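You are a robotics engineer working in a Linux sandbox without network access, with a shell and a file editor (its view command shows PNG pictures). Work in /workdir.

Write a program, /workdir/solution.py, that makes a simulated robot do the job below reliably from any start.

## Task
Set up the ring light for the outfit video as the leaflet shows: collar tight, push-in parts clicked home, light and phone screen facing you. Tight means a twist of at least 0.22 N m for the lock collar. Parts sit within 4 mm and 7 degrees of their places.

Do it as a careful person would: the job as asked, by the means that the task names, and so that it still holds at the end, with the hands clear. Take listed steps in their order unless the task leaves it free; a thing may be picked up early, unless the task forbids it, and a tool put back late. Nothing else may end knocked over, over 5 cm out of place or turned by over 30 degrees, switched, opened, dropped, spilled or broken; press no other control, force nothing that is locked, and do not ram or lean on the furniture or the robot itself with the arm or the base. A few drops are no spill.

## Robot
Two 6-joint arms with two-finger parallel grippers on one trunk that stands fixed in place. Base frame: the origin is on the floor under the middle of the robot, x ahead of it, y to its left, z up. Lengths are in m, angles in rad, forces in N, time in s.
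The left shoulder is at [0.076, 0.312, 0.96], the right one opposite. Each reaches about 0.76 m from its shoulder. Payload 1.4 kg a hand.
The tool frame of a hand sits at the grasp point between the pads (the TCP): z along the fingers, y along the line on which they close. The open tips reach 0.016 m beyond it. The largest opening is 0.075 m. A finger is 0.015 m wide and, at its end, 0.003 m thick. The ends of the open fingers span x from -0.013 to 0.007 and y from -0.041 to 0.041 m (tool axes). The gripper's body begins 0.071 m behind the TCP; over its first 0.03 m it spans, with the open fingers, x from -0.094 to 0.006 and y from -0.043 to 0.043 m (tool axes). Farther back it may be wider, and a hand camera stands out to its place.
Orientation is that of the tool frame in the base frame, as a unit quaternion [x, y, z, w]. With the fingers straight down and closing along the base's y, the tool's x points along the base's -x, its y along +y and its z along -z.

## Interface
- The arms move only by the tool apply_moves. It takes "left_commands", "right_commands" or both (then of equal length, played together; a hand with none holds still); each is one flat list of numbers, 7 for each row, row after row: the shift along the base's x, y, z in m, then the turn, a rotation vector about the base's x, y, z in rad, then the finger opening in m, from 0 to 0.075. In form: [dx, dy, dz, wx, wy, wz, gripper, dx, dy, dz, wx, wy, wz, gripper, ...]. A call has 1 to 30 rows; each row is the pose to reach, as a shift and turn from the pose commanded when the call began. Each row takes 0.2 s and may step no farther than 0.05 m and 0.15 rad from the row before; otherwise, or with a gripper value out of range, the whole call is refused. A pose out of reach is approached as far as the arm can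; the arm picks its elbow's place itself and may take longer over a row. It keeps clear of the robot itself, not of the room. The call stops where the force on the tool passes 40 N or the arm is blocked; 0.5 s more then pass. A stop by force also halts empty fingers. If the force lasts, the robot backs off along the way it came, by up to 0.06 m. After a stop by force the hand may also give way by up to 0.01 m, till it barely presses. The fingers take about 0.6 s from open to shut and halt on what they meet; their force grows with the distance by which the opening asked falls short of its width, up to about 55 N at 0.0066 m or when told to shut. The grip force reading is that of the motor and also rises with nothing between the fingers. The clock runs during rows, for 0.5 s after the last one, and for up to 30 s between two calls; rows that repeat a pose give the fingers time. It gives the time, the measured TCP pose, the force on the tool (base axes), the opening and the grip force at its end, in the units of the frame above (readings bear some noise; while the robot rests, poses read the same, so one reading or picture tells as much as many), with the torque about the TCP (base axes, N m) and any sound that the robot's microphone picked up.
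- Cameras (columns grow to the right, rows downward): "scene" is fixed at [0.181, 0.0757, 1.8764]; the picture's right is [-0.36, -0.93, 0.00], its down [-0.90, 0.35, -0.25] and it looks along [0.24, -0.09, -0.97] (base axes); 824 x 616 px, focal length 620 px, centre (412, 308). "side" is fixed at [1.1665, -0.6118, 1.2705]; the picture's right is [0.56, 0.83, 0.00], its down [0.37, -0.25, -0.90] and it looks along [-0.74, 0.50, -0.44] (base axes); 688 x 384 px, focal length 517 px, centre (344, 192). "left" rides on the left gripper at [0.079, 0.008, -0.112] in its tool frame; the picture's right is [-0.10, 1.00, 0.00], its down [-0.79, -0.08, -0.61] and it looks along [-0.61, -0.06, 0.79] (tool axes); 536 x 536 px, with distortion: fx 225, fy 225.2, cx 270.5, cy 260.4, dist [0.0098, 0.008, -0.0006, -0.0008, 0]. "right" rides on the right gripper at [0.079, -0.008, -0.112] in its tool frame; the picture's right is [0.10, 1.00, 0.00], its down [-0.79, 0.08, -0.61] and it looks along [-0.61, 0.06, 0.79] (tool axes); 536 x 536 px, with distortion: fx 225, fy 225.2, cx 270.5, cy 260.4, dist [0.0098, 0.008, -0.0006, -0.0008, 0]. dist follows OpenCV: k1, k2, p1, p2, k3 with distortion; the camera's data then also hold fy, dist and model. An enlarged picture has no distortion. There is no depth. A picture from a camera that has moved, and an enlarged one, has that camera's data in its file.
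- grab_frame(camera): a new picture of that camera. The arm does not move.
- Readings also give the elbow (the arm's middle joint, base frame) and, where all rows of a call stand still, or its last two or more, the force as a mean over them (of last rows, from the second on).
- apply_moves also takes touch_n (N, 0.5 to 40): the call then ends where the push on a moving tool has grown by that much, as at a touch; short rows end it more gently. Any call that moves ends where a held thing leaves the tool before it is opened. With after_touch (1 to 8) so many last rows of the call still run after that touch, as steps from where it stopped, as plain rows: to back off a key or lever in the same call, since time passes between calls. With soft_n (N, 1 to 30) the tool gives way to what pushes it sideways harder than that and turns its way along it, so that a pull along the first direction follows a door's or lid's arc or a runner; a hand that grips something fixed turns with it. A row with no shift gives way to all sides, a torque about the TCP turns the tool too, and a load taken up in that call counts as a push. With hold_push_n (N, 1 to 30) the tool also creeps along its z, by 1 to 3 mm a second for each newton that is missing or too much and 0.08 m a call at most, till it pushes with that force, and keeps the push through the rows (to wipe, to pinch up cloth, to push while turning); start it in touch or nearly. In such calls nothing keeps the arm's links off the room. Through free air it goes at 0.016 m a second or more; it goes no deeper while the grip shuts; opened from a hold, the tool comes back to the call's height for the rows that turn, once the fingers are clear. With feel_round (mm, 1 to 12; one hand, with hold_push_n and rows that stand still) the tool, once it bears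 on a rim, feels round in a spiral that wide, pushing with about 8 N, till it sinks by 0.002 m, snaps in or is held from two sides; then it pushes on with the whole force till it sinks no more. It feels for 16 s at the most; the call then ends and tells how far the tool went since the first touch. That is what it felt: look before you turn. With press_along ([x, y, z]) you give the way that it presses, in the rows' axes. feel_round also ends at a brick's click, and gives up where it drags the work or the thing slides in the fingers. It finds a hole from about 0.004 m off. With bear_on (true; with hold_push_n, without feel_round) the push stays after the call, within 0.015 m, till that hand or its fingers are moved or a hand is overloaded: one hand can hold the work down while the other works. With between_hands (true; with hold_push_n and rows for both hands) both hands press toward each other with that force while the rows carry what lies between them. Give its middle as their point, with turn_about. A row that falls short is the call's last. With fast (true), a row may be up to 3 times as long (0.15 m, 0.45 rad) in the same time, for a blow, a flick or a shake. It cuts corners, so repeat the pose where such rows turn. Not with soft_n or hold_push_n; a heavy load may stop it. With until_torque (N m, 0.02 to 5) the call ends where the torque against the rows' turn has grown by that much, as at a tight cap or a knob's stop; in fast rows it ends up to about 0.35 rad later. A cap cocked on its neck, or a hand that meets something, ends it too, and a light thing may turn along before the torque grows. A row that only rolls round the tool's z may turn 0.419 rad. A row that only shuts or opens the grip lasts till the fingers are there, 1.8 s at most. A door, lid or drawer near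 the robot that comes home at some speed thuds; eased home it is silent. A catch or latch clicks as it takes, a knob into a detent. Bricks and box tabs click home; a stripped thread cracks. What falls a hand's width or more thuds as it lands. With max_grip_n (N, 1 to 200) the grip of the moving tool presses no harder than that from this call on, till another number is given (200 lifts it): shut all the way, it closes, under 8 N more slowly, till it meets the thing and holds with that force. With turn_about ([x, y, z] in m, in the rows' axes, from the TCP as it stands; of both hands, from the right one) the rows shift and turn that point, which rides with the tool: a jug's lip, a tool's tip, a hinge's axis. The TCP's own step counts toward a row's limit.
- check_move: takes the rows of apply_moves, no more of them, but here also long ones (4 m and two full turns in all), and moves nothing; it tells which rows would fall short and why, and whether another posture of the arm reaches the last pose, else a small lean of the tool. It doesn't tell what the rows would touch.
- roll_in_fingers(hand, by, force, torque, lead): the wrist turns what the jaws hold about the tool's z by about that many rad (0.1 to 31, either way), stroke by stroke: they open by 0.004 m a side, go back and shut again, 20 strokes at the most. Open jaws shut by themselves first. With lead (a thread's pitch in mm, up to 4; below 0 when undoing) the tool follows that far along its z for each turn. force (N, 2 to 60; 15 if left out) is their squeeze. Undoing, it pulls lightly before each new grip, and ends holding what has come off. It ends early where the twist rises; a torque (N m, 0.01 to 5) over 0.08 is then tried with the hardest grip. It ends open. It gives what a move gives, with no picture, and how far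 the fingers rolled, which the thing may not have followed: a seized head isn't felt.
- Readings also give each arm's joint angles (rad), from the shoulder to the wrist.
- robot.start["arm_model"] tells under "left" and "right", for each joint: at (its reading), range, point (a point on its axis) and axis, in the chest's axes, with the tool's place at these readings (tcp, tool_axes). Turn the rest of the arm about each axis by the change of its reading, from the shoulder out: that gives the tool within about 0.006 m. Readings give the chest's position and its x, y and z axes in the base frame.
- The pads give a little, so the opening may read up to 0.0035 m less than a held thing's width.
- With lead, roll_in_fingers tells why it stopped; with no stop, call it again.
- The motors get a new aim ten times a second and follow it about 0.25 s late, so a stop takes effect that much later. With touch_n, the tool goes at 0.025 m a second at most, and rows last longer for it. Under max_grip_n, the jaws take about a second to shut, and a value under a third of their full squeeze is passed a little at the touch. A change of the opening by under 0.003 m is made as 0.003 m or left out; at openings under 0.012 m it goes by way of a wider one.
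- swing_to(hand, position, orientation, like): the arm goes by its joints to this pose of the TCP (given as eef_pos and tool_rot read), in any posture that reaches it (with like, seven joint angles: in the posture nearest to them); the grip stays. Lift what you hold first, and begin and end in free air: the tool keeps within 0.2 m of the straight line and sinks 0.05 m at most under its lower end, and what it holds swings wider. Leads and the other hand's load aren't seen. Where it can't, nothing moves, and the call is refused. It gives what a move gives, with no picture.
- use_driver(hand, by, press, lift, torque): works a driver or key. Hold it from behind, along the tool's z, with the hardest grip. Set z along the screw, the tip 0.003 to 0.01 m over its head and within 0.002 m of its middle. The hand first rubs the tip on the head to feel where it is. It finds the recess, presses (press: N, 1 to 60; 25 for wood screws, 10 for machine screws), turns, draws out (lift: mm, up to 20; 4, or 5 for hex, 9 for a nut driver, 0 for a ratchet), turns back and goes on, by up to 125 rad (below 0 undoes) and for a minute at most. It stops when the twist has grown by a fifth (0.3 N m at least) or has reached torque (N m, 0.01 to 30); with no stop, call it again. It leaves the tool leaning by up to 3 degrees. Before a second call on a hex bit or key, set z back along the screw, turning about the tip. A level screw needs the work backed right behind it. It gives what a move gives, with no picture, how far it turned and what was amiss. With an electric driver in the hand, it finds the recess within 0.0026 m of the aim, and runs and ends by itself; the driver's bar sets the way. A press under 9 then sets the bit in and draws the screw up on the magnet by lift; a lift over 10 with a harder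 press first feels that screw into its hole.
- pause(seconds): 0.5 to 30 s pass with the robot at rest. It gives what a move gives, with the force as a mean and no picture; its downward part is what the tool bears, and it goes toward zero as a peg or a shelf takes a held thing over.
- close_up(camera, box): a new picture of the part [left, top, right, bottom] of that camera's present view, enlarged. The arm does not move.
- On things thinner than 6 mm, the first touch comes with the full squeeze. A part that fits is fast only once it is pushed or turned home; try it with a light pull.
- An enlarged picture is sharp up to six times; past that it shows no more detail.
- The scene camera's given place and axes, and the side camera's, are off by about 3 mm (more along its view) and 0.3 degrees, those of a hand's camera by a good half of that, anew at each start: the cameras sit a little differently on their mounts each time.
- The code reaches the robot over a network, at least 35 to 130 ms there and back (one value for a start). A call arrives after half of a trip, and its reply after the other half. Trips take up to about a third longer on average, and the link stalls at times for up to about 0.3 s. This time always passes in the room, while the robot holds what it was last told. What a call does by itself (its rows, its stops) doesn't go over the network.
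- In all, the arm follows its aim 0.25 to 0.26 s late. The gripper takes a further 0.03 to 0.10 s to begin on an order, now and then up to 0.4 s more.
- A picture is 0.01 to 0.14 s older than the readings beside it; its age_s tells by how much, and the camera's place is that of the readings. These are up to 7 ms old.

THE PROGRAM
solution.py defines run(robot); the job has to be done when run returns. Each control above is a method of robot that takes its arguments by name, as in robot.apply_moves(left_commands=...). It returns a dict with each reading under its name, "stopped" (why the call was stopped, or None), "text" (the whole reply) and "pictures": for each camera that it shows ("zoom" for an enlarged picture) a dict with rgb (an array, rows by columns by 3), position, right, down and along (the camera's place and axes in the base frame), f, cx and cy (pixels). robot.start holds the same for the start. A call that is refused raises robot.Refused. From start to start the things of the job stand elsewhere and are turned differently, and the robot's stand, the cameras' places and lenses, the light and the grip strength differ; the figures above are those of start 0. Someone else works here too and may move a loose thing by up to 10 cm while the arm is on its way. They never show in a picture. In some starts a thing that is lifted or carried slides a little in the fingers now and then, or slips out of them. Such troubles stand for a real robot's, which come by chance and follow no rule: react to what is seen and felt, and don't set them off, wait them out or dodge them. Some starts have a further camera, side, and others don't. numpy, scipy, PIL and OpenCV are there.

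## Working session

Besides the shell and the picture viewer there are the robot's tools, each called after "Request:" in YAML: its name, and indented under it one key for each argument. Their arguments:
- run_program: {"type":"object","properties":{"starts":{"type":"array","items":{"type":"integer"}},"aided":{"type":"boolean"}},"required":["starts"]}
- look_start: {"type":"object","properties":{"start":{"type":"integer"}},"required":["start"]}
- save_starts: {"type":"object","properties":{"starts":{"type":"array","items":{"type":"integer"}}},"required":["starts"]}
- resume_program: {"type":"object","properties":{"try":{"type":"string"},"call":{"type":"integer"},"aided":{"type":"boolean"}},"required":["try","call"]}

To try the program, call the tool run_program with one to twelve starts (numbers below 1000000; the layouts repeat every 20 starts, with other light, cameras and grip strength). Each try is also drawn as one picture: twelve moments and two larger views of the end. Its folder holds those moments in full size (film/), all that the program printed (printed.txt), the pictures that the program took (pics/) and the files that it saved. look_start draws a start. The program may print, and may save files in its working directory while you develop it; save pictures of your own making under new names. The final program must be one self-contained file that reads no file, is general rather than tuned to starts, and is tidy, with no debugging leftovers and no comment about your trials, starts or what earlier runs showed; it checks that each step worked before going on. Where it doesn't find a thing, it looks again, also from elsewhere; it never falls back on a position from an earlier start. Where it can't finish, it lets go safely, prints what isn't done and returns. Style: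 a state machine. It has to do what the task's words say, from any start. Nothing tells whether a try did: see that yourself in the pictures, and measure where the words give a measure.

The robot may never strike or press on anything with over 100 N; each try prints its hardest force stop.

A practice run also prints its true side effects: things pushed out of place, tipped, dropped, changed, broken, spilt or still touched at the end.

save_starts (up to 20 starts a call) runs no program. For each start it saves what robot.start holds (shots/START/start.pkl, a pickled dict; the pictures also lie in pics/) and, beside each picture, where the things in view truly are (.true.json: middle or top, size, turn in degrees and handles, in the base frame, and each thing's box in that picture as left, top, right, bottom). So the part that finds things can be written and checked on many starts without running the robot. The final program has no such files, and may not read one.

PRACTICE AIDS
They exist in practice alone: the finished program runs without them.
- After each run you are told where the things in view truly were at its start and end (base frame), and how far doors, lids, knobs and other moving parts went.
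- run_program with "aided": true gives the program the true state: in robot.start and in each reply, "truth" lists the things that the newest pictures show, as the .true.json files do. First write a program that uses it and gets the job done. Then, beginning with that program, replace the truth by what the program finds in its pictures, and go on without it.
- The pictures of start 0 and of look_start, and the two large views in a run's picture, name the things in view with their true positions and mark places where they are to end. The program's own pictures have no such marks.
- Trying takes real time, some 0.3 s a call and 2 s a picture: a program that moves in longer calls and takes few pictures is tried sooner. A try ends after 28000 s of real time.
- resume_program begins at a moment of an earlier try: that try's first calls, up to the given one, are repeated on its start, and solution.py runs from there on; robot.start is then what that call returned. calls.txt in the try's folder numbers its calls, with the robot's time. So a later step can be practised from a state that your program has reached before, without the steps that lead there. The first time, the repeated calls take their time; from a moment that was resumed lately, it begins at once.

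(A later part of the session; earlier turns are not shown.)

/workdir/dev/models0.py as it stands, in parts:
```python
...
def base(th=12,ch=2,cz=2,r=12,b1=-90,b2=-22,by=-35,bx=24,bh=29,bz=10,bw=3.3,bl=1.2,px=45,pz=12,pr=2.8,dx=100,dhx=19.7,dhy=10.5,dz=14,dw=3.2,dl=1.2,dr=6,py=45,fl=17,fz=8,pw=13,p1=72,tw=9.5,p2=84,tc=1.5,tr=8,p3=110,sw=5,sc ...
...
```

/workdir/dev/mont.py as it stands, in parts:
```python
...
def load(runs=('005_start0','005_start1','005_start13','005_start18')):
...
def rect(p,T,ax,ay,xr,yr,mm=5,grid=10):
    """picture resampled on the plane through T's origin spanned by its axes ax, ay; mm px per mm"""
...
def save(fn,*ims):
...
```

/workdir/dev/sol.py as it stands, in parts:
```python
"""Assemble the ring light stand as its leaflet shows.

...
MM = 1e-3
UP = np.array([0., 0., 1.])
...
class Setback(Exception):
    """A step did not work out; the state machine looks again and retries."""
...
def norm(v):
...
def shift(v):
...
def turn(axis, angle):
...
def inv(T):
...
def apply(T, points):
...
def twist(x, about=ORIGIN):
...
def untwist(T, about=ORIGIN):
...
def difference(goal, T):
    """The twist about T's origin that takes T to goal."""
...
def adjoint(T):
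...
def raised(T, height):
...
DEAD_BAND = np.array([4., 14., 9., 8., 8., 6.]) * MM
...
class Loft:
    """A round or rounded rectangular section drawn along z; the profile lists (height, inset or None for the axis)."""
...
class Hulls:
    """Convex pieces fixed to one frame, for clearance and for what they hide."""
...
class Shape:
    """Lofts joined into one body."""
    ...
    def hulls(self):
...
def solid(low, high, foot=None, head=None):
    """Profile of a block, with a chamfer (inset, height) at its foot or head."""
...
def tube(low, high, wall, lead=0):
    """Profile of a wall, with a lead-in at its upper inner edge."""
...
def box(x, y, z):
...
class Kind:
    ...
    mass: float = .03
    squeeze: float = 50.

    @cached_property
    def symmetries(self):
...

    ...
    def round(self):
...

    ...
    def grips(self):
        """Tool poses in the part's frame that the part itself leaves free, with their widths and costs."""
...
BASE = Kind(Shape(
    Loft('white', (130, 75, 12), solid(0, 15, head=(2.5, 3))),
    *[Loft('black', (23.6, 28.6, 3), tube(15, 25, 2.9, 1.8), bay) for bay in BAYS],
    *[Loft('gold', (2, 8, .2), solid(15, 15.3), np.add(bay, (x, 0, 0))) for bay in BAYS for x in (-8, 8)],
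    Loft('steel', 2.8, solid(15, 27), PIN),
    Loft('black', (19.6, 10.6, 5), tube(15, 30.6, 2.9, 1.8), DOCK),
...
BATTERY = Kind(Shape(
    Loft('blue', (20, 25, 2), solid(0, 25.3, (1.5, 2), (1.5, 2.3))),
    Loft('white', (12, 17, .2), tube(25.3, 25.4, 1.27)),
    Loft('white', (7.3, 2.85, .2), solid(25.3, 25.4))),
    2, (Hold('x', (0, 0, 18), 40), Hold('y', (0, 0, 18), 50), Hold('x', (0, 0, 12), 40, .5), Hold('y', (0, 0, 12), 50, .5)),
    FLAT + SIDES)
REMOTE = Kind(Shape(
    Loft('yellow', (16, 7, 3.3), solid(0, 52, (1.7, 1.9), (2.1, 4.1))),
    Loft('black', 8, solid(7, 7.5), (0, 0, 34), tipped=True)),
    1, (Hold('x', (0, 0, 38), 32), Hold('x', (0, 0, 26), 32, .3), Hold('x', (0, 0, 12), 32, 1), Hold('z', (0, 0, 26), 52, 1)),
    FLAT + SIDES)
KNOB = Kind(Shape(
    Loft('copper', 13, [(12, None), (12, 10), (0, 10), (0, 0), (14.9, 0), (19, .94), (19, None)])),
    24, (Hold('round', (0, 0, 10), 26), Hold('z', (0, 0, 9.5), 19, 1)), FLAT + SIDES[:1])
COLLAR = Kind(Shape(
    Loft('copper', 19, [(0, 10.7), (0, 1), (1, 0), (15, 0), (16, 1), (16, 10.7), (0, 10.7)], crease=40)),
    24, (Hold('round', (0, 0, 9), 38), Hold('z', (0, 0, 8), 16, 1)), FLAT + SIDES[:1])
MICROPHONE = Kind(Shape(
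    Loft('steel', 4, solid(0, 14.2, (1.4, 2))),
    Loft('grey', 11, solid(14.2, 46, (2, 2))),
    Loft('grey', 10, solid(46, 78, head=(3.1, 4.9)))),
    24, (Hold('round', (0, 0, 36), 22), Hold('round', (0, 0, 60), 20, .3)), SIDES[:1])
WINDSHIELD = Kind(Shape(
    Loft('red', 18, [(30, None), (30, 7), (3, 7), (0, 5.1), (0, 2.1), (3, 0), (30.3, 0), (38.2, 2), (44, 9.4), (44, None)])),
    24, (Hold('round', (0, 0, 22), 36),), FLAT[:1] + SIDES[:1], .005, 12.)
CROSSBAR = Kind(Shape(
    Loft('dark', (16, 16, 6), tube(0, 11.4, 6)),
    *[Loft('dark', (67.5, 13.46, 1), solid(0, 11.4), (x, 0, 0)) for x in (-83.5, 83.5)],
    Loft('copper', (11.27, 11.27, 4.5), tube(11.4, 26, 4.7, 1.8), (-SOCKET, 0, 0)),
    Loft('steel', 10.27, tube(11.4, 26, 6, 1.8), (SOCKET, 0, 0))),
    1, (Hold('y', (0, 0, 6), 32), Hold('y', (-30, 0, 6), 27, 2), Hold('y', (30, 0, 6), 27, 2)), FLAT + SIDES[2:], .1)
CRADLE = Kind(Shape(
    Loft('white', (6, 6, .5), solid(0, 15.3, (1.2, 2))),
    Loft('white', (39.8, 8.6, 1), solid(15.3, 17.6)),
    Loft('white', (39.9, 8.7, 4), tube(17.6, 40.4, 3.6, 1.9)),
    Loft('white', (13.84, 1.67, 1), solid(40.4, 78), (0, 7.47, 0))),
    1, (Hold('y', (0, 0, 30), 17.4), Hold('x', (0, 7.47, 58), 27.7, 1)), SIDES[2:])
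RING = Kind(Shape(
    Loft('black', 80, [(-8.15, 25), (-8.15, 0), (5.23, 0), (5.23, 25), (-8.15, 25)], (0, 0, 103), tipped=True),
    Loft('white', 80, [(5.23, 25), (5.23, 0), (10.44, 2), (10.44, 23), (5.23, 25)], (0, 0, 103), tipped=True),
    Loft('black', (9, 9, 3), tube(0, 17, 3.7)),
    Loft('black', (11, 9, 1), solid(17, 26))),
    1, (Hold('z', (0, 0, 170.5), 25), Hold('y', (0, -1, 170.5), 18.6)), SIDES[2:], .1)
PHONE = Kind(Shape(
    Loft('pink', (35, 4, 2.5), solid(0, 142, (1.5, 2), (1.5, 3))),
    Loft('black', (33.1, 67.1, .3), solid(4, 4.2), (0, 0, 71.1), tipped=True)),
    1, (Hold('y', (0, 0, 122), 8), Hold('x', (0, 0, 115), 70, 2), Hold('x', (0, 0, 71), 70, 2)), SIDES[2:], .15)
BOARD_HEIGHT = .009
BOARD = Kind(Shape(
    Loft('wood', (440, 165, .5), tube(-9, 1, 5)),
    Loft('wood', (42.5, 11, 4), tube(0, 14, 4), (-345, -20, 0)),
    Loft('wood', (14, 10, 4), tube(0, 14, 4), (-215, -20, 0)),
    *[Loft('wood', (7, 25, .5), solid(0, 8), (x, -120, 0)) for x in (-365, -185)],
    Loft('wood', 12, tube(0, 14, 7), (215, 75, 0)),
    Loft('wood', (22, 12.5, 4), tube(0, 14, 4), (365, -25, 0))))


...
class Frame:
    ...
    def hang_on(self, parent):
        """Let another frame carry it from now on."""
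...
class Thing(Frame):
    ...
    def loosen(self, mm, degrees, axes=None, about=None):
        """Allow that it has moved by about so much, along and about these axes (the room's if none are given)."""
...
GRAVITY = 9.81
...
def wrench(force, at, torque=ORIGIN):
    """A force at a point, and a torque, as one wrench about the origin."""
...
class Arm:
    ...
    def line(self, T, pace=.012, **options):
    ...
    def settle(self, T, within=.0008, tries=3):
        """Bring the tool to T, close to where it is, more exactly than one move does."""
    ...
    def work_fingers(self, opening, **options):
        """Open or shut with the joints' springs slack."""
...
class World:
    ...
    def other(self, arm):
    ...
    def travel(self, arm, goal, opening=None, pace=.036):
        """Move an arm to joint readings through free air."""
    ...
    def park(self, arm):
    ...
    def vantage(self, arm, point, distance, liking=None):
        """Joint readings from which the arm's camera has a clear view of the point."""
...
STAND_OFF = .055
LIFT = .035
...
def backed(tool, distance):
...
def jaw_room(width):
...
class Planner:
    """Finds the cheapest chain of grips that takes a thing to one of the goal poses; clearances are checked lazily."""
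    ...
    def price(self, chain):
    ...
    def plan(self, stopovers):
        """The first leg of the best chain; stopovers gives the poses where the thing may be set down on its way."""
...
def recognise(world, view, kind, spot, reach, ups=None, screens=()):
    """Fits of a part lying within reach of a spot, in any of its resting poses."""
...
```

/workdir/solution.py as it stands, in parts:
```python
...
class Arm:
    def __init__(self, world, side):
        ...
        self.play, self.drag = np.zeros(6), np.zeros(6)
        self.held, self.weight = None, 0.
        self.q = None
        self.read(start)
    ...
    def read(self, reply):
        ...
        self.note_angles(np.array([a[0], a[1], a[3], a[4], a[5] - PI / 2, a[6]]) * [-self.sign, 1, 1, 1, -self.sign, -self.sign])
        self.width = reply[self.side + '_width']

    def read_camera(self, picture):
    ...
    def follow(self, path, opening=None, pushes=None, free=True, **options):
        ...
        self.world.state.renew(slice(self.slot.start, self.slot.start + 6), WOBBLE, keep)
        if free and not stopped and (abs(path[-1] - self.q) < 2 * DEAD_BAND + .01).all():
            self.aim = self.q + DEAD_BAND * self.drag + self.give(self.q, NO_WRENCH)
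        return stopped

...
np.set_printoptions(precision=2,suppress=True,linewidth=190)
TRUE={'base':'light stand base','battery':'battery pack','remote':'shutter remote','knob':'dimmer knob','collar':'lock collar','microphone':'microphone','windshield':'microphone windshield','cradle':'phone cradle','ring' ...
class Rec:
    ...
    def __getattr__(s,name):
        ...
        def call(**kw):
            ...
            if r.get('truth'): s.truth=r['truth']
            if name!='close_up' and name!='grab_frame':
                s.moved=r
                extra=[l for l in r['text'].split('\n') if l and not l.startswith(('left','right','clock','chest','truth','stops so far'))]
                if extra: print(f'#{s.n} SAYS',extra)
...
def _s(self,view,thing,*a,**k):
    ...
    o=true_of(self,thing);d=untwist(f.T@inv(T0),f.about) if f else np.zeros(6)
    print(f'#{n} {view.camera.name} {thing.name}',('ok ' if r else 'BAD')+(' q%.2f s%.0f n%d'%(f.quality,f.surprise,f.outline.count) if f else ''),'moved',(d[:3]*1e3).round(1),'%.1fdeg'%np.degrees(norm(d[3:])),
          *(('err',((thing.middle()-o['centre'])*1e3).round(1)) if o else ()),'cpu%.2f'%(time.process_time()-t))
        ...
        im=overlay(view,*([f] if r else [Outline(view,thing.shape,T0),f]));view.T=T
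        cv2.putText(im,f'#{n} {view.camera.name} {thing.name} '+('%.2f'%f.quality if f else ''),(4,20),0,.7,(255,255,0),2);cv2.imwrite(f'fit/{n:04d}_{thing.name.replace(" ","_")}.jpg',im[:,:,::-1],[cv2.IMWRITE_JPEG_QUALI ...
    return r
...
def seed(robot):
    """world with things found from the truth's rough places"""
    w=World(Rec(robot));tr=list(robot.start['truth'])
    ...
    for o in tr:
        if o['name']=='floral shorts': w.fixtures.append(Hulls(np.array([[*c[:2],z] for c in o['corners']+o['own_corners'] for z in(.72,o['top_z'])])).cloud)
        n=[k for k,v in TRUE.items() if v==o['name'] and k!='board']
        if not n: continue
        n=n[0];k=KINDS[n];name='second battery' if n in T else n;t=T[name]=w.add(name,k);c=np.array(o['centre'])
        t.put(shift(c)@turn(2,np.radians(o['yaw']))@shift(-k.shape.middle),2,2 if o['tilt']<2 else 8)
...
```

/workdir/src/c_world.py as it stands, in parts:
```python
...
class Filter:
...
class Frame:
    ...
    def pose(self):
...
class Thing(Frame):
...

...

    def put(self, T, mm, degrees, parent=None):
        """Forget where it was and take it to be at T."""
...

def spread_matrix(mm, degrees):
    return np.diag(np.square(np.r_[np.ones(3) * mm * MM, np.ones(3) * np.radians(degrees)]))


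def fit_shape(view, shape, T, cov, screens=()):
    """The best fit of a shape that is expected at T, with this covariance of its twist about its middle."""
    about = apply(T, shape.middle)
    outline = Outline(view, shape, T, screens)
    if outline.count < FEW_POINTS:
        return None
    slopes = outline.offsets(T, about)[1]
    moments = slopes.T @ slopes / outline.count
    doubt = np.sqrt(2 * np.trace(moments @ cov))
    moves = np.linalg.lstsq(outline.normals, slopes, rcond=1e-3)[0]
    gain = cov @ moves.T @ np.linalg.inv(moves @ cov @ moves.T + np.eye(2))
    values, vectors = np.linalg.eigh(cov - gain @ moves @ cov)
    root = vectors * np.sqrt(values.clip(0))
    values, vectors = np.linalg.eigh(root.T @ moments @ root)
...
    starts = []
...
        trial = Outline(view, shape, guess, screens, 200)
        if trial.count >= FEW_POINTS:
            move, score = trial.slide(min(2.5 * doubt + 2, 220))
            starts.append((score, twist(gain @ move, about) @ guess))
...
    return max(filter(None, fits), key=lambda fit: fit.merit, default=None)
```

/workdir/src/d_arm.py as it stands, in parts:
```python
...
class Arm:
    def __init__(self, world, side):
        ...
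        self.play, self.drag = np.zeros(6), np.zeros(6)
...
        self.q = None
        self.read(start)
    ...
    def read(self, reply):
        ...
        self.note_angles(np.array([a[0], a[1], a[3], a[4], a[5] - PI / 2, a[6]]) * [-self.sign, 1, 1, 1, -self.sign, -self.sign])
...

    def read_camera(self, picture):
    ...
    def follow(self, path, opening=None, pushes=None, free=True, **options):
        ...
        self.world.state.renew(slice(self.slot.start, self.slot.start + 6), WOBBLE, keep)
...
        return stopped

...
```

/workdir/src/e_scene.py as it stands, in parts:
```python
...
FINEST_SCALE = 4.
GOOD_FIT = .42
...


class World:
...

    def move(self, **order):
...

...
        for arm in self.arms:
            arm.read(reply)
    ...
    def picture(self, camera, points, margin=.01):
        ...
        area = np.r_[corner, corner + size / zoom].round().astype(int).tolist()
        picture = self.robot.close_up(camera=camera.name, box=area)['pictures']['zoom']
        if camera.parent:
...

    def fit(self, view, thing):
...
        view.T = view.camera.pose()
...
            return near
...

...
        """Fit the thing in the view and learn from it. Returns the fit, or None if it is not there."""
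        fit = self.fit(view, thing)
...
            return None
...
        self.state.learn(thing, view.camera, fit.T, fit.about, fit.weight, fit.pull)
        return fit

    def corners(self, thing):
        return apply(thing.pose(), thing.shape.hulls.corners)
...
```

```bash
cd /workdir; python - <<'E'
import re
def sub(fn,a,b):
    t=open(fn).read(); assert a in t,(fn,a); open(fn,'w').write(t.replace(a,b,1))
# ---- fit
t=open('src/c_world.py').read()
i=t.index('def fit_shape(')
t=t[:i]+'''def spread_matrix(mm, degrees):
    return np.diag(np.square(np.r_[np.ones(3) * mm * MM, np.ones(3) * np.radians(degrees)]))


def fit_shape(view, shape, T, cov, screens=()):
    """The best fit of a shape that is expected at T, with this covariance of its twist about its middle."""
    about = apply(T, shape.middle)
    outline = Outline(view, shape, T, screens)
    if outline.count < FEW_POINTS:
        return None
    slopes = outline.offsets(T, about)[1]
    moments = slopes.T @ slopes / outline.count
    doubt = np.sqrt(2 * np.trace(moments @ cov))
    moves = np.linalg.lstsq(outline.normals, slopes, rcond=1e-3)[0]
    gain = cov @ moves.T @ np.linalg.inv(moves @ cov @ moves.T + np.eye(2))
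    values, vectors = np.linalg.eigh(cov - gain @ moves @ cov)
    root = vectors * np.sqrt(values.clip(0))
    values, vectors = np.linalg.eigh(root.T @ moments @ root)
    choices = [np.outer(shares, root @ vectors[:, k]) for k, shares in ((-1, (0, -.9, .9, -1.8, 1.8)), (-2, (0, -1.3, 1.3)))
               if values[k] > 2 ** 2]
    starts = []
    for ways in itertools.product(*choices):
        guess = twist(sum(ways, np.zeros(6)), about) @ T
        trial = Outline(view, shape, guess, screens, 200)
        if trial.count >= FEW_POINTS:
            move, score = trial.slide(min(2.5 * doubt + 2, 220))
            starts.append((score, twist(gain @ move, about) @ guess))
    blur = np.clip(np.sqrt(values.clip(0).sum()), 2, 8)
    fits = [refine(view, shape, guess, T, cov, screens, blur) for _, guess in sorted(starts, key=lambda s: -s[0])[:3]]
    fits.append(refine(view, shape, T, T, cov, screens, np.clip(doubt, 2, 10)))
    return max(filter(None, fits), key=lambda fit: fit.merit, default=None)
'''
open('src/c_world.py','w').write(t)
sub('src/g_find.py','''def spread_matrix(mm, degrees):
    return np.diag(np.square(np.r_[np.ones(3) * mm * MM, np.ones(3) * np.radians(degrees)]))


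''','')
sub('src/c_world.py','''    def put(self, T''','''    def allow(self, move, about):
        """Allow that it has made about this move, a twist about a point."""
        local = adjoint(inv(self.pose()) @ shift(about)) @ move
        self.state.cov[self.slot, self.slot] += np.outer(local, local)

    def put(self, T''')
t=open('src/e_scene.py').read()
i=t.index('    def fit(self');j=t.index('    def corners(')
t=t[:i]+'''    def fit(self, view, thing):
        """The thing's fit in the view, sought farther afield if it is not well found where it should be."""
        view.T = view.camera.pose()
        cov, screens = self.state.spread(thing, view.camera, thing.middle()), self.screens(view.camera, thing)
        angle = min(1., .03 / thing.shape.radius)
        near = fit_shape(view, thing.shape, thing.pose(), 2 * cov + spread_matrix(.7, angle), screens)
        if not near or near.merit > SURE_FIT:
            return near
        far = fit_shape(view, thing.shape, thing.pose(), 3 * cov + spread_matrix(4, 5 * angle), screens)
        return far if far and far.merit > near.merit + .08 else near

    def sight(self, view, thing):
        """Fit the thing in the view and learn from it. Returns the fit, or None if it is not there."""
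        fit = self.fit(view, thing)
        if not fit or fit.merit < GOOD_FIT:
            return None
        move = untwist(fit.T @ inv(thing.pose()), fit.about)
        cov = self.state.spread(thing, view.camera, fit.about)
        if move @ np.linalg.solve(np.eye(6) + fit.weight @ cov, fit.weight @ move) > STARTLING:
            thing.allow(move, fit.about)
        self.state.learn(thing, view.camera, fit.T, fit.about, fit.weight, fit.pull)
        return fit

'''+t[j:]
t=t.replace('GOOD_FIT = .42\n','GOOD_FIT = .42\nSURE_FIT = .68\nSTARTLING = 30.\n')
t=t.replace('''    def move(self, **order):
        reply = self.robot.apply_moves(**order)
        for arm''','''    def move(self, **order):
        return self.note(self.robot.apply_moves(**order))

    def note(self, reply):
        for arm''')
open('src/e_scene.py','w').write(t)
sub('src/d_arm.py',"self.held, self.weight = None, 0.\n","self.held, self.weight, self.adrift = None, 0., False\n")
sub('src/d_arm.py','''        if free and not stopped and (abs(path[-1] - self.q) < 2 * DEAD_BAND + .01).all():
            self.aim = self.q + DEAD_BAND * self.drag + self.give(self.q, NO_WRENCH)
''','''        if free and not stopped and (self.adrift or (abs(path[-1] - self.q) < 2 * DEAD_BAND + .01).all()):
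            self.aim, self.adrift = self.q + DEAD_BAND * self.drag + self.give(self.q, NO_WRENCH), False
''')
sub('src/d_arm.py',"        self.width = reply[self.side + '_width']\n","        self.width, self.force = reply[self.side + '_width'], np.array(reply[self.side + '_ft_force'])\n")
E
cat > dev/aid.py <<'E'
from sol import *
import pickle,time,sys,os,traceback,io
np.set_printoptions(precision=2,suppress=True,linewidth=190)
TRUE={'base':'light stand base','battery':'battery pack','remote':'shutter remote','knob':'dimmer knob','collar':'lock collar','microphone':'microphone','windshield':'microphone windshield','cradle':'phone cradle','ring':'ring light','phone':'phone','crossbar':'crossbar','board':'beige felt board'}
LIVE=[None]
def log(*a):
    s=' '.join(str(x) for x in a)
    if LIVE[0] is None: print(s)
    else:
        with open('log.txt','a') as f: f.write(f'#{LIVE[0].n} {s}\n')
class Rec:
    def __init__(s,robot,n=0):
        s.robot=robot;s.start=robot.start;s.Refused=getattr(robot,'Refused',Exception);s.n=n;s.last=robot.start;s.truth=robot.start.get('truth',[]);s.moved=robot.start;LIVE[0]=s
    def __getattr__(s,name):
        if name.startswith('__') or name=='robot': raise AttributeError(name)
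        f=getattr(s.robot,name)
        def call(**kw):
            r=f(**kw);s.n+=1;s.last=r
            if r.get('truth'): s.truth=r['truth']
            if name!='close_up' and name!='grab_frame':
                s.moved=r
                extra=[l for l in r['text'].split('\n') if l and not l.startswith(('left','right','clock','chest','truth','stops so far'))]
                if extra: log('SAYS',extra)
            return r
        return call
def _names():
    N={}
    for k,v in globals().items():
        if isinstance(v,(type,Kind,Hulls)) and getattr(v,'__module__',None)==World.__module__: N[id(v)]=k
        if isinstance(v,Kind): N[id(v.shape)]=k+'.shape'
    return N
def snap(obj,fn):
    N=_names()
    class P(pickle.Pickler):
        def persistent_id(s,o):
            if isinstance(o,Rec): return 'ROBOT'
            if isinstance(o,np.ndarray) and o.dtype=='u1' and o.ndim==3: return 'np.zeros(%s,"u1")'%(o.shape,)
            return N.get(id(o))
    os.makedirs('snap',exist_ok=True)
    with open('snap/'+fn+'.pkl','wb') as f: P(f).dump(obj)
def unsnap(fn,robot=None):
    class U(pickle.Unpickler):
        def persistent_load(s,k): return robot if k=='ROBOT' else eval(k,globals())
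    return U(open(fn,'rb')).load()
def overlay(view,*fits,size=None):
    im=np.ascontiguousarray((255*(view.rgb/255.)**.7).astype('u1'))
    for f in fits:
        if isinstance(f,Outline): uv,sure=f.pixels,None
        elif f is None: continue
        else: uv,sure=view.project(apply(f.T,f.outline.points))[0],f.sure
        for i,u in enumerate(uv[::2]):
            c=(255,255,0) if sure is None else (0,255,0) if sure[2*i]>.4 else (255,0,255)
            cv2.circle(im,tuple(((u-.5)*16).astype(int)),13,c,-1,cv2.LINE_AA,4)
    return im
def true_of(w,thing):
    c=[o for o in getattr(w.robot,'truth',[]) if o['name']==TRUE.get(thing.name.split()[-1])]
    return min(c,key=lambda o:norm(np.array(o['centre'])-thing.middle())) if c else None
_sight=World.sight;_fit=World.fit
def _f(self,view,thing):
    self.lastfit=_fit(self,view,thing);return self.lastfit
def _s(self,view,thing,*a,**k):
    n=getattr(self.robot,'n',0);tag=f'{n:04d}_{thing.name.replace(" ","_")}'
    if LIVE[0]: snap((self,thing,view.camera,view.f,view.centre),'s'+tag)
    T0=thing.pose();C0=view.camera.pose();t=time.process_time();r=_sight(self,view,thing,*a,**k);f=self.__dict__.pop('lastfit')
    o=true_of(self,thing);d=untwist(f.T@inv(T0),f.about) if f else np.zeros(6)
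    log(' ',view.camera.name,thing.name,('ok ' if r else 'BAD')+(' q%.2f s%.0f n%d'%(f.quality,f.surprise,f.outline.count) if f else ''),'moved',(d[:3]*1e3).round(1),'%.1fdeg'%np.degrees(norm(d[3:])),
          *(('err',((thing.middle()-o['centre'])*1e3).round(1)) if o else ()),'cpu%.1f'%(time.process_time()-t))
    if LIVE[0]:
        os.makedirs('fit',exist_ok=True);T=view.T;view.T=C0
        im=overlay(view,*([f] if r else [Outline(view,thing.shape,T0),f]));view.T=T
        cv2.putText(im,f'#{n} {view.camera.name} {thing.name} '+('%.2f'%f.quality if f else ''),(4,20),0,.7,(255,255,0),2);cv2.imwrite(f'fit/{tag}.jpg',im[:,:,::-1],[cv2.IMWRITE_JPEG_QUALITY,85])
    return r
World.sight=_s;World.fit=_f
_follow=Arm.follow
def _fo(self,path,opening=None,pushes=None,free=True,**o):
    r=_follow(self,path,opening,pushes,free,**o);d=difference(self.true_links(path[-1])[-1],self.pose())
    log('  move',self.side,len(path),sys._getframe(1).f_code.co_name,sys._getframe(2).f_code.co_name,'at',(self.pose()[:3,3]*1e3).round(),'short',(d[:3]*1e3).round(1),'%.1fdeg'%np.degrees(norm(d[3:])),'F',self.force.round(),'w%.1f'%(self.width*1e3),*(('push',pushes[-1][:3].round()) if pushes is not None else ()),*((o,) if o else ()));return r
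Arm.follow=_fo
_plan=Planner.plan
def _p(self,*a,**k):
    t=time.process_time()
    try: leg=_plan(self,*a,**k)
    except Setback: log('PLAN',self.thing.name,'none cpu%.1f'%(time.process_time()-t));raise
    T=self.thing.pose()@leg.grip;G=self.poses[self.chain[-1][2]]@self.grips[self.chain[-1][1]%len(self.grips)]
    log('PLAN',self.thing.name,leg.arm.side,'legs',len(self.chain),'price %.1f'%self.price(self.chain),'w',leg.width,'tilt %.0f -> %.0f'%tuple(np.degrees(np.arccos(np.clip([-T[2,2],-G[2,2]],-1,1)))),'cpu%.1f'%(time.process_time()-t));return leg
Planner.plan=_p
KINDS={'base':BASE,'battery':BATTERY,'remote':REMOTE,'knob':KNOB,'collar':COLLAR,'microphone':MICROPHONE,'windshield':WINDSHIELD,'cradle':CRADLE,'ring':RING,'phone':PHONE,'crossbar':CROSSBAR}
def seed(robot):
    """world with things found from the truth's rough places"""
    w=World(Rec(robot));tr=list(robot.start['truth'])
    for a in w.arms: a.follow(a.paced(np.linspace(a.q,a.home,12),.036))
    w.robot.grab_frame(camera='scene');tr=w.robot.truth;T={}
    ph=[o for o in tr if o['name']=='phone'][0]
    w.board.put(shift([*ph['centre'][:2],.729])@turn(2,np.radians(ph['yaw']))@shift([.345,.02,0]),[2,2,.5],[.05,.05,.5])
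    B=w.board.pose();w.fixtures.append(Hulls(apply(B,np.array([(x,y,z) for x in(-.22,.2) for y,z in((.215,0),(.32,.26),(.34,.26),(.34,0))]))).cloud)
    for o in tr:
        if o['name']=='floral shorts': w.fixtures.append(Hulls(np.array([[*c[:2],z] for c in o['corners']+o['own_corners'] for z in(.72,o['top_z'])])).cloud)
        n=[k for k,v in TRUE.items() if v==o['name'] and k!='board']
        if not n: continue
        n=n[0];k=KINDS[n];name='second battery' if n in T else n;t=T[name]=w.add(name,k);c=np.array(o['centre'])
        t.put(shift(c)@turn(2,np.radians(o['yaw']))@shift(-k.shape.middle),2,2 if o['tilt']<2 else 8)
        if o['tilt']>8:
            v=w.picture(w.scene,c+box(*[(-1,1)]*3)*k.shape.radius*1e3);t.put(recognise(w,v,k,c,.006,[(1,0,0)] if o['tilt']>60 and k.round else None)[0].T,3,6)
    for t in T.values(): w.look(w.scene,t)
    return w,T
E
cat > dev/build.py <<'E'
"""join src/*.py -> dev/sol.py ; with an argument also write solution.py (final, or src + aid + dev/<name>.py); build.py xN RUN CALL: resume from that snapshot"""
import glob,sys
t='\n\n'.join(open(f).read() for f in sorted(glob.glob('/workdir/src/*.py')))
open('/workdir/dev/sol.py','w').write(t)
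if len(sys.argv)>1:
    if sys.argv[1]=='final': open('/workdir/solution.py','w').write(t)
    else:
        strip=lambda s:''.join(l for l in s.splitlines(True) if not l.startswith(('from sol import','from aid import')))
        res=None
        if len(sys.argv)>3: res=(glob.glob(f'/workdir/runs/{sys.argv[2]}*/snap/r{int(sys.argv[3]):04d}*')[0],int(sys.argv[3]));print(res)
        open('/workdir/solution.py','w').write(t+'\n\n'+strip(open('/workdir/dev/aid.py').read())+f'\n\nRESUME={res!r}\n'+strip(open(f'/workdir/dev/{sys.argv[1]}.py').read()))
E
cd dev; python build.py; OMP_NUM_THREADS=1 python - <<'E'
from aid import *
from mont import *
d=pickle.load(open('/workdir/runs/008_start0/tiles.pkl','rb'))
ims=[]
for p,xr in zip(d['pics'],((-450,-100),(100,450))):
    C=d['cam'];p=dict(p,position=C[:3,3],right=C[:3,0],down=C[:3,1],along=C[:3,2])
    ims.append(rect(p,d['B'],0,1,xr,(-175,175),mm=2.7,grid=20))
save('/workdir/v/a.jpg',*ims);print(d['cam'][:3,3],apply(inv(d['B']),d['cam'][:3,3]))
E
```

```text
[0.18 0.08 1.87] [-0.08 -0.32  1.15]
```

View /workdir/v/a.jpg

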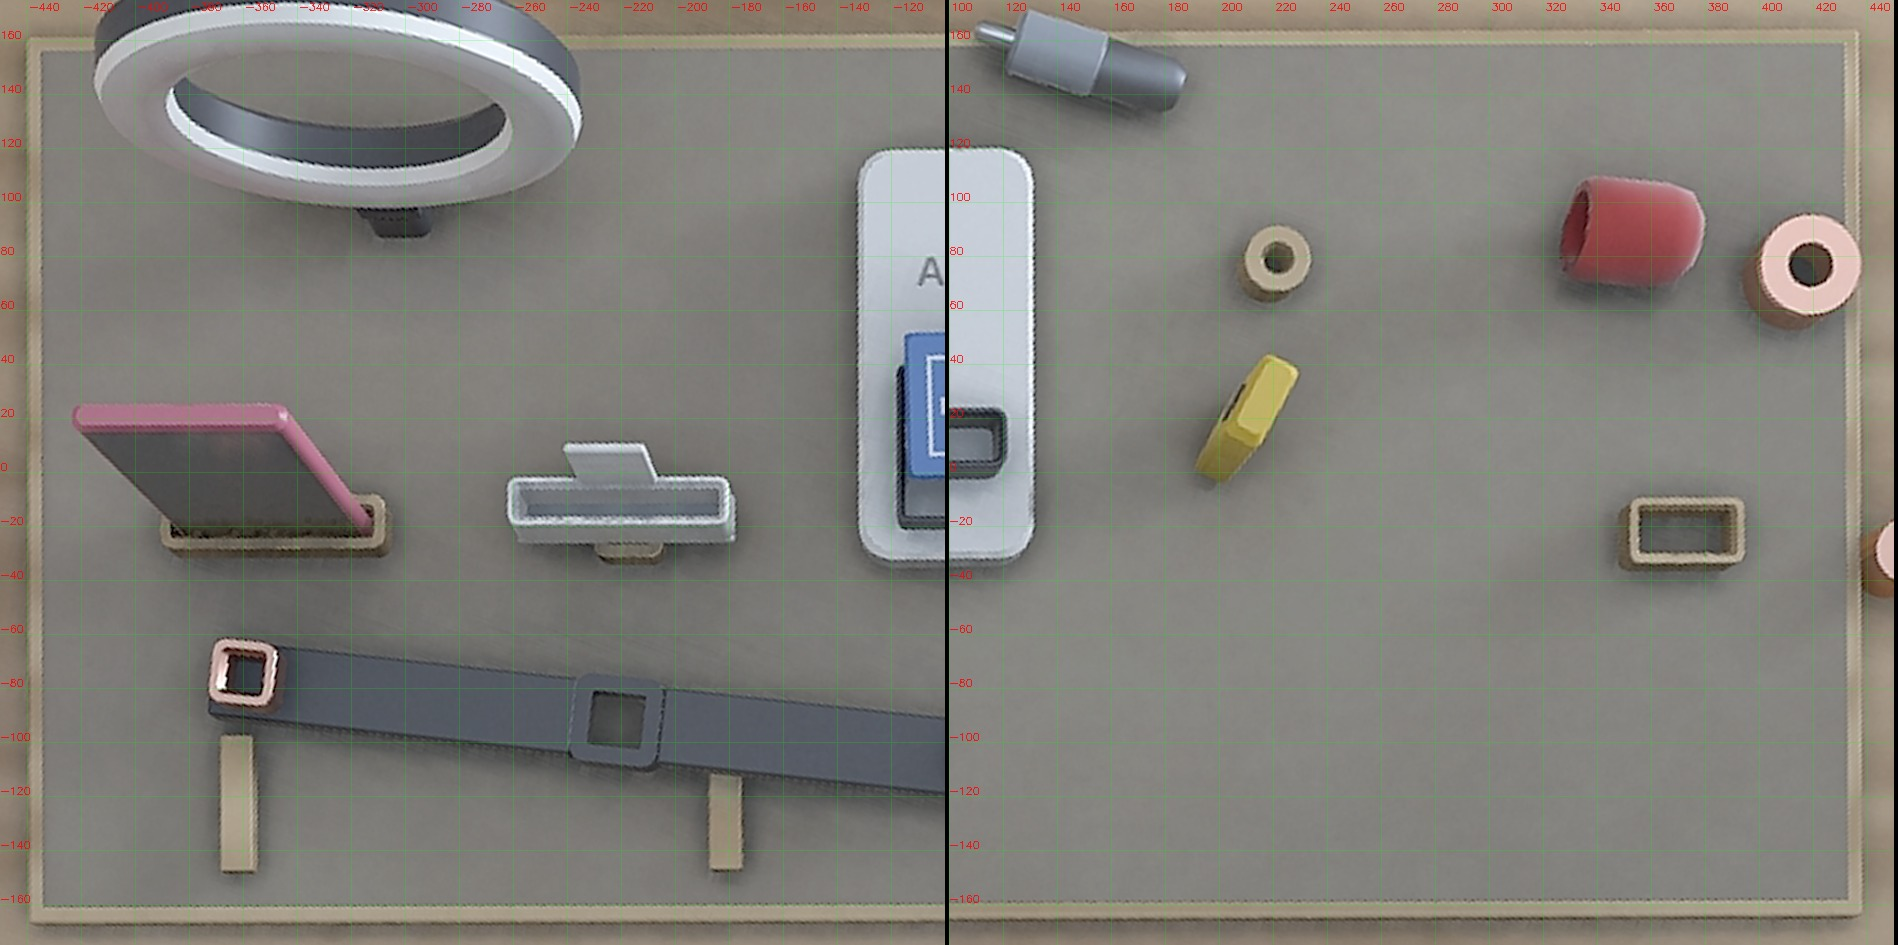

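```bash
cd /workdir; python - <<'E'
def sub(fn,a,b):
    t=open(fn).read(); assert a in t,(fn,a); open(fn,'w').write(t.replace(a,b,1))
t=open('src/b_shapes.py').read();i=t.index("BOARD = Kind(")
t=t[:i]+'''BOARD = Kind(Shape(
    Loft('wood', (440, 165, .5), tube(-9, 1, 5)),
    Loft('wood', (42, 11, 4), tube(0, 12, 4), (-345, -20, 0)),
    Loft('wood', (11.5, 11.5, 4), tube(0, 12, 4), (-215, -20, 0)),
    *[Loft('wood', (6, 25, .5), solid(0, 6), (x, -120, 0)) for x in (-360, -180)],
    Loft('wood', 12, tube(0, 13, 6.5), (220, 76, 0)),
    Loft('wood', (21.5, 12, 4), tube(0, 12, 4), (370, -22, 0))))
'''
open('src/b_shapes.py','w').write(t)
E
cat > src/h_work.py <<'E'
# ---------------------------------------------------------------------------------------------------------------------
# Handling one part

PUSHES = (14., 19., 24., 29.)
FIRST_PUSH = 7.
LONGEST_LEAD = (.1, .33)


@dataclass
class Seat:
    """Where a part goes on its host, and how far it goes in."""
    host: Thing
    place: tuple
    depth: float
    clicks: bool = True

    def pose(self):
        return self.host.pose() @ shift(np.array(self.place) * MM)


def level_like(thing, T):
    """The thing's pose, with a round thing spun about its axis to be most like T."""
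    return spun_like(thing.pose(), T) if thing.kind.round else thing.pose()


def spun_like(T, model):
    toward = (inv(T) @ model)[:2, :2]
    return T @ turn(2, np.arctan2(toward[1, 0] - toward[0, 1], toward[0, 0] + toward[1, 1]))


class Hands:
    def __init__(self, world):
        self.world = world

    def calibrate(self, thing):
        """Learn both arms' errors by looking at a thing from several sides."""
        world = self.world
        for arm in world.arms:
            postures = []

            def unlike_before(ways, q):
                return sum(3 * np.exp(-((q - earlier)[:, 3:] ** 2).sum(1)) for earlier in postures) + .5 * ways[:, 2]

            for distance in (.32, .26, .22):
                q = world.vantage(arm, thing.middle(), distance, unlike_before)
                if q is not None:
                    world.travel(arm, q)
                    world.look(arm.camera, thing)
                    postures.append(q)
            world.park(arm)

    def take(self, thing, leg):
        """Go to the thing by sight, grip it and lift it."""
        world, arm = self.world, leg.arm
        planned = thing.pose()

        def grip():
            return level_like(thing, planned) @ leg.grip

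        world.park(world.other(arm))
        world.travel(arm, arm.solve(backed(grip(), STAND_OFF)), jaw_room(leg.width))
        for distance in (STAND_OFF, .022):
            arm.line(backed(grip(), distance), .016)
            thing.loosen(.7, 1)
            if not world.look(arm.camera, thing):
                raise Setback(f'the {thing.name} is not where it was')
        arm.line(grip(), .008)
        arm.settle(grip())
        arm.work_fingers(0., max_grip_n=thing.kind.squeeze)
        if not -thing.kind.squash - .006 < arm.width - leg.width < .005:
            raise Setback(f'the fingers missed the {thing.name}')
        thing.local = inv(thing.parent.pose()) @ level_like(thing, planned) if thing.parent else level_like(thing, planned)
        thing.hang_on(arm)
        arm.held, arm.weight = thing, thing.kind.mass * GRAVITY
        thing.loosen([1.5, 2, 1], [2, 3, 3], arm.pose(), arm.pose()[:3, 3])
        arm.line(raised(arm.pose(), LIFT), .01)
        self.check_hold(arm)

    def check_hold(self, arm, *others, focus=None):
        """See how the held thing lies in the fingers now."""
        thing = arm.held
        thing.loosen([1, .2, 1], [.3, 2, .3], arm.pose(), arm.pose()[:3, 3])
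        if thing not in self.world.look(arm.camera, *others, thing, focus=focus):
            raise Setback(f'the {thing.name} is not in the fingers')

    def tool_for(self, arm, T):
        """The tool pose that brings the held thing to T."""
        return T @ inv(arm.held.local)

    def let_go(self, arm, host=None):
        """Open the fingers and draw the hand back."""
        thing = arm.held
        arm.work_fingers(jaw_room(arm.width + thing.kind.squash))
        thing.hang_on(host)
        arm.held = None
        thing.loosen(1, 2 * min(1., .03 / thing.shape.radius))
        arm.line(backed(arm.pose(), STAND_OFF), .01)

    def set_down(self, arm, T):
        """Put the held thing down at T."""
        world, thing = self.world, arm.held
        world.travel(arm, arm.solve(self.tool_for(arm, raised(T, LIFT))), pace=.024)
        self.check_hold(arm)
        arm.line(self.tool_for(arm, raised(T, .008)), .008)
        arm.line(self.tool_for(arm, raised(T, -.004)), .003, free=False)
        self.let_go(arm)
        thing.loosen(2, 3)
        if not world.look(arm.camera, thing):
            raise Setback(f'the {thing.name} did not stay where it was put')

    def line_up(self, arm, seat, spin, second_view):
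        """Bring the held part just over its seat, by sight."""
        world, thing = self.world, arm.held

        def tool(height):
            return self.tool_for(arm, raised(seat.pose() @ spin, seat.depth + height))

        def focus():
            return np.r_[world.corners(thing), apply(seat.pose() @ spin, thing.shape.hulls.corners)]

        world.travel(arm, arm.solve(tool(.03)), pace=.024)
        seat.host.loosen([.5, .5, .1], [.1, .1, .2])
        self.check_hold(arm, seat.host)
        cameras = [world.scene] + self.second_view(arm, raised(seat.pose(), seat.depth)[:3, 3]) * second_view
        for height in (.01, .004):
            arm.line(tool(height), .006)
            arm.settle(tool(height), .0012, 1)
            self.check_hold(arm, seat.host, focus=focus())
            for camera in cameras:
                world.look(camera, seat.host, thing, focus=focus())
        arm.settle(tool(.003), .0006)

    def second_view(self, arm, point):
        return []

    def height_over(self, thing, seat):
        return (inv(seat.pose()) @ thing.pose())[2, 3]

    def push(self, arm, point, way, forces):
        """Press straight down through a point, harder and harder until a click is heard, then ease off."""
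        world, start = self.world, arm.pose()
        q, before, world.heard = arm.solve(raised(start, -way)), 0., ''
        for force in forces:
            pushes = [wrench(-UP * f, point) for f in (*np.linspace(before, force, 4)[1:], force)]
            lead = difference(arm.tool(q + arm.give(q, pushes[-1])), arm.tool(q))
            options = {}
            if norm(lead[:3]) > LONGEST_LEAD[0] or norm(lead[3:]) > LONGEST_LEAD[1]:
                options, arm.adrift = dict(hold_push_n=force, press_along=[0, 0, -1]), True
            stopped = arm.follow([q] * 4, pushes=pushes, free=False, **options)
            moved, before = arm.pose()[:3, 3] - start[:3, 3], force
            if stopped or 'snap' in world.heard or norm(moved[:2]) > .012 or -moved[2] > way + .014:
                break
        if not stopped:
            arm.follow([q] * 3, pushes=[wrench(-UP * f, point) for f in (before / 2, 1, 1)], free=False)
        return 'snap' in world.heard

    def insert(self, arm, seat, spin):
        """Lower the held part into its seat and push it home. Returns whether it clicked."""
        world, thing = self.world, arm.held
        for attempt in range(3):
            self.line_up(arm, seat, spin, attempt > 0)
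            world.heard = ''
            arm.line(raised(arm.pose(), -self.height_over(thing, seat)), .003, free=False)
            clicked = 'snap' in world.heard or self.push(arm, thing.pose()[:3, 3], self.height_over(thing, seat), [FIRST_PUSH])
            self.check_hold(arm, seat.host)
            log('HEIGHT', self.height_over(thing, seat) * 1e3, difference(seat.pose() @ spin, thing.pose()) * 1e3)
            if self.height_over(thing, seat) < seat.depth - .003:
                break
            arm.line(raised(arm.pose(), .02), .008)
        else:
            raise Setback(f'the {thing.name} does not go in')
        if seat.clicks and not clicked:
            clicked = self.push(arm, thing.pose()[:3, 3], self.height_over(thing, seat), PUSHES)
        return clicked
E
python - <<'E'
def sub(fn,a,b):
    t=open(fn).read(); assert a in t,(fn,a); open(fn,'w').write(t.replace(a,b,1))
sub('/workdir/src/b_shapes.py','    squeeze: float = 50.\n','    squeeze: float = 50.\n    squash: float = 0.\n')
sub('/workdir/src/b_shapes.py','.005, 12.)','.005, 12., .008)')
sub('/workdir/dev/build.py',"open('/workdir/dev/sol.py','w').write(t)","open('/workdir/dev/sol.py','w').write(t+'\\nlog=print\\n')")
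E
cat > dev/x3.py <<'E'
def run(robot):
    if RESUME: w,T=unsnap(RESUME[0],Rec(robot,RESUME[1]))
    else:
        w,T=seed(robot);Hands(w).calibrate(T['base']);snap((w,T),'r%04d'%w.robot.n)
    H=Hands(w);base=T['base']
    for a in w.arms: log(a.side,a.errors*1e3)
    G=w.board.pose()@shift([.04,-.04,0])
    leg=Planner(w,base,G[None],LIFT).plan(lambda:[]);arm=leg.arm;log(leg.grip)
    w.robot.pause(seconds=1)
    try: H.take(base,leg)
    except Setback as e: log(e)
    log('in hand',difference(inv(base.local),leg.grip)*1e3,'tilt',base.pose()[:3,2],base.pose()[:3,3])
    for dz in (.02,-.01):
        arm.line(raised(arm.pose(),dz));r=w.robot.pause(seconds=1.5);log(r[arm.side+'_ft_force'],r[arm.side+'_ft_torque']);H.check_hold(arm);log('tilt',base.pose()[:3,2],base.pose()[:3,3])
    H.set_down(arm,G);log('placed',difference(G,base.pose())*1e3);w.park(arm);w.look(w.scene,base)
    snap((w,T),'r%04d'%w.robot.n)
E
cd dev; python build.py x3
```

```text
(no output)
```

Request:
run_program:
  starts: [0]
  aided: true

```text
start 0: the program crashed; ended at 87 s after 59 calls; force stops 0; side effects: none; picture: runs/010_start0/film.png
truly, at the start (base frame, m): light stand base middle [0.545, 0.0, 0.793], turned -90.0 degrees; shutter remote middle [0.517, -0.205, 0.755], turned 151.0 degrees; crossbar middle [0.411, 0.218, 0.749], turned -97.0 degrees; phone middle [0.485, 0.345, 0.8], turned -90.0 degrees; battery pack middle [0.351, -0.205, 0.742], turned -176.0 degrees; battery pack middle [0.424, -0.313, 0.742], turned 6.0 degrees; dimmer knob middle [0.473, -0.453, 0.729], turned 111.0 degrees; lock collar middle [0.576, -0.414, 0.737], turned 168.0 degrees; ring light middle [0.605, 0.3, 0.82], turned -90.0 degrees; phone cradle middle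 [0.486, 0.215, 0.768], turned -90.0 degrees; microphone middle [0.654, -0.147, 0.74], turned -107.0 degrees; microphone windshield middle [0.587, -0.35, 0.747], turned -20.0 degrees; floral shorts middle [0.459, 0.569, 0.754], its own corners (two of the hem, then the upper outer ends) [[0.449, 0.523, 0.721], [0.578, 0.532, 0.721], [0.578, 0.636, 0.725], [0.429, 0.662, 0.722]], the middle of its top edge [0.535, 0.589, 0.721], 18% lying open
truly, at the end (base frame, m): light stand base middle [0.455, -0.034, 0.793], turned -91.0 degrees; shutter remote middle [0.517, -0.205, 0.755], turned 151.0 degrees; crossbar middle [0.403, 0.219, 0.749], turned -111.0 degrees; phone middle [0.485, 0.345, 0.8], turned -90.0 degrees; battery pack middle [0.351, -0.205, 0.742], turned -176.0 degrees; battery pack middle [0.424, -0.313, 0.742], turned 6.0 degrees; dimmer knob middle [0.473, -0.453, 0.729], turned 111.0 degrees; lock collar middle [0.576, -0.414, 0.737], turned 168.0 degrees; ring light middle [0.605, 0.3, 0.82], turned -90.0 degrees; phone cradle middle [0.486, 0.215, 0.768], turned -90.0 degrees; microphone middle [0.654, -0.147, 0.74], turned -107.0 degrees; microphone windshield middle [0.587, -0.35, 0.747], turned -20.0 degrees; beige felt board middle [0.505, 0.0, 0.731], turned -90.0 degrees; leaflet middle [0.805, 0.034, 0.853], turned -85.0 degrees
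Traceback (most recent call last):
  File "solution.py", line 1698, in run
    H.set_down(arm,G);log('placed',difference(G,base.pose())*1e3);w.park(arm);w.look(w.scene,base)
    ~~~~~~~~~~^^^^^^^
  File "solution.py", line 1509, in set_down
    raise Setback(f'the {thing.name} did not stay where it was put')
<run_path>.Setback: the base did not stay where it was put
```

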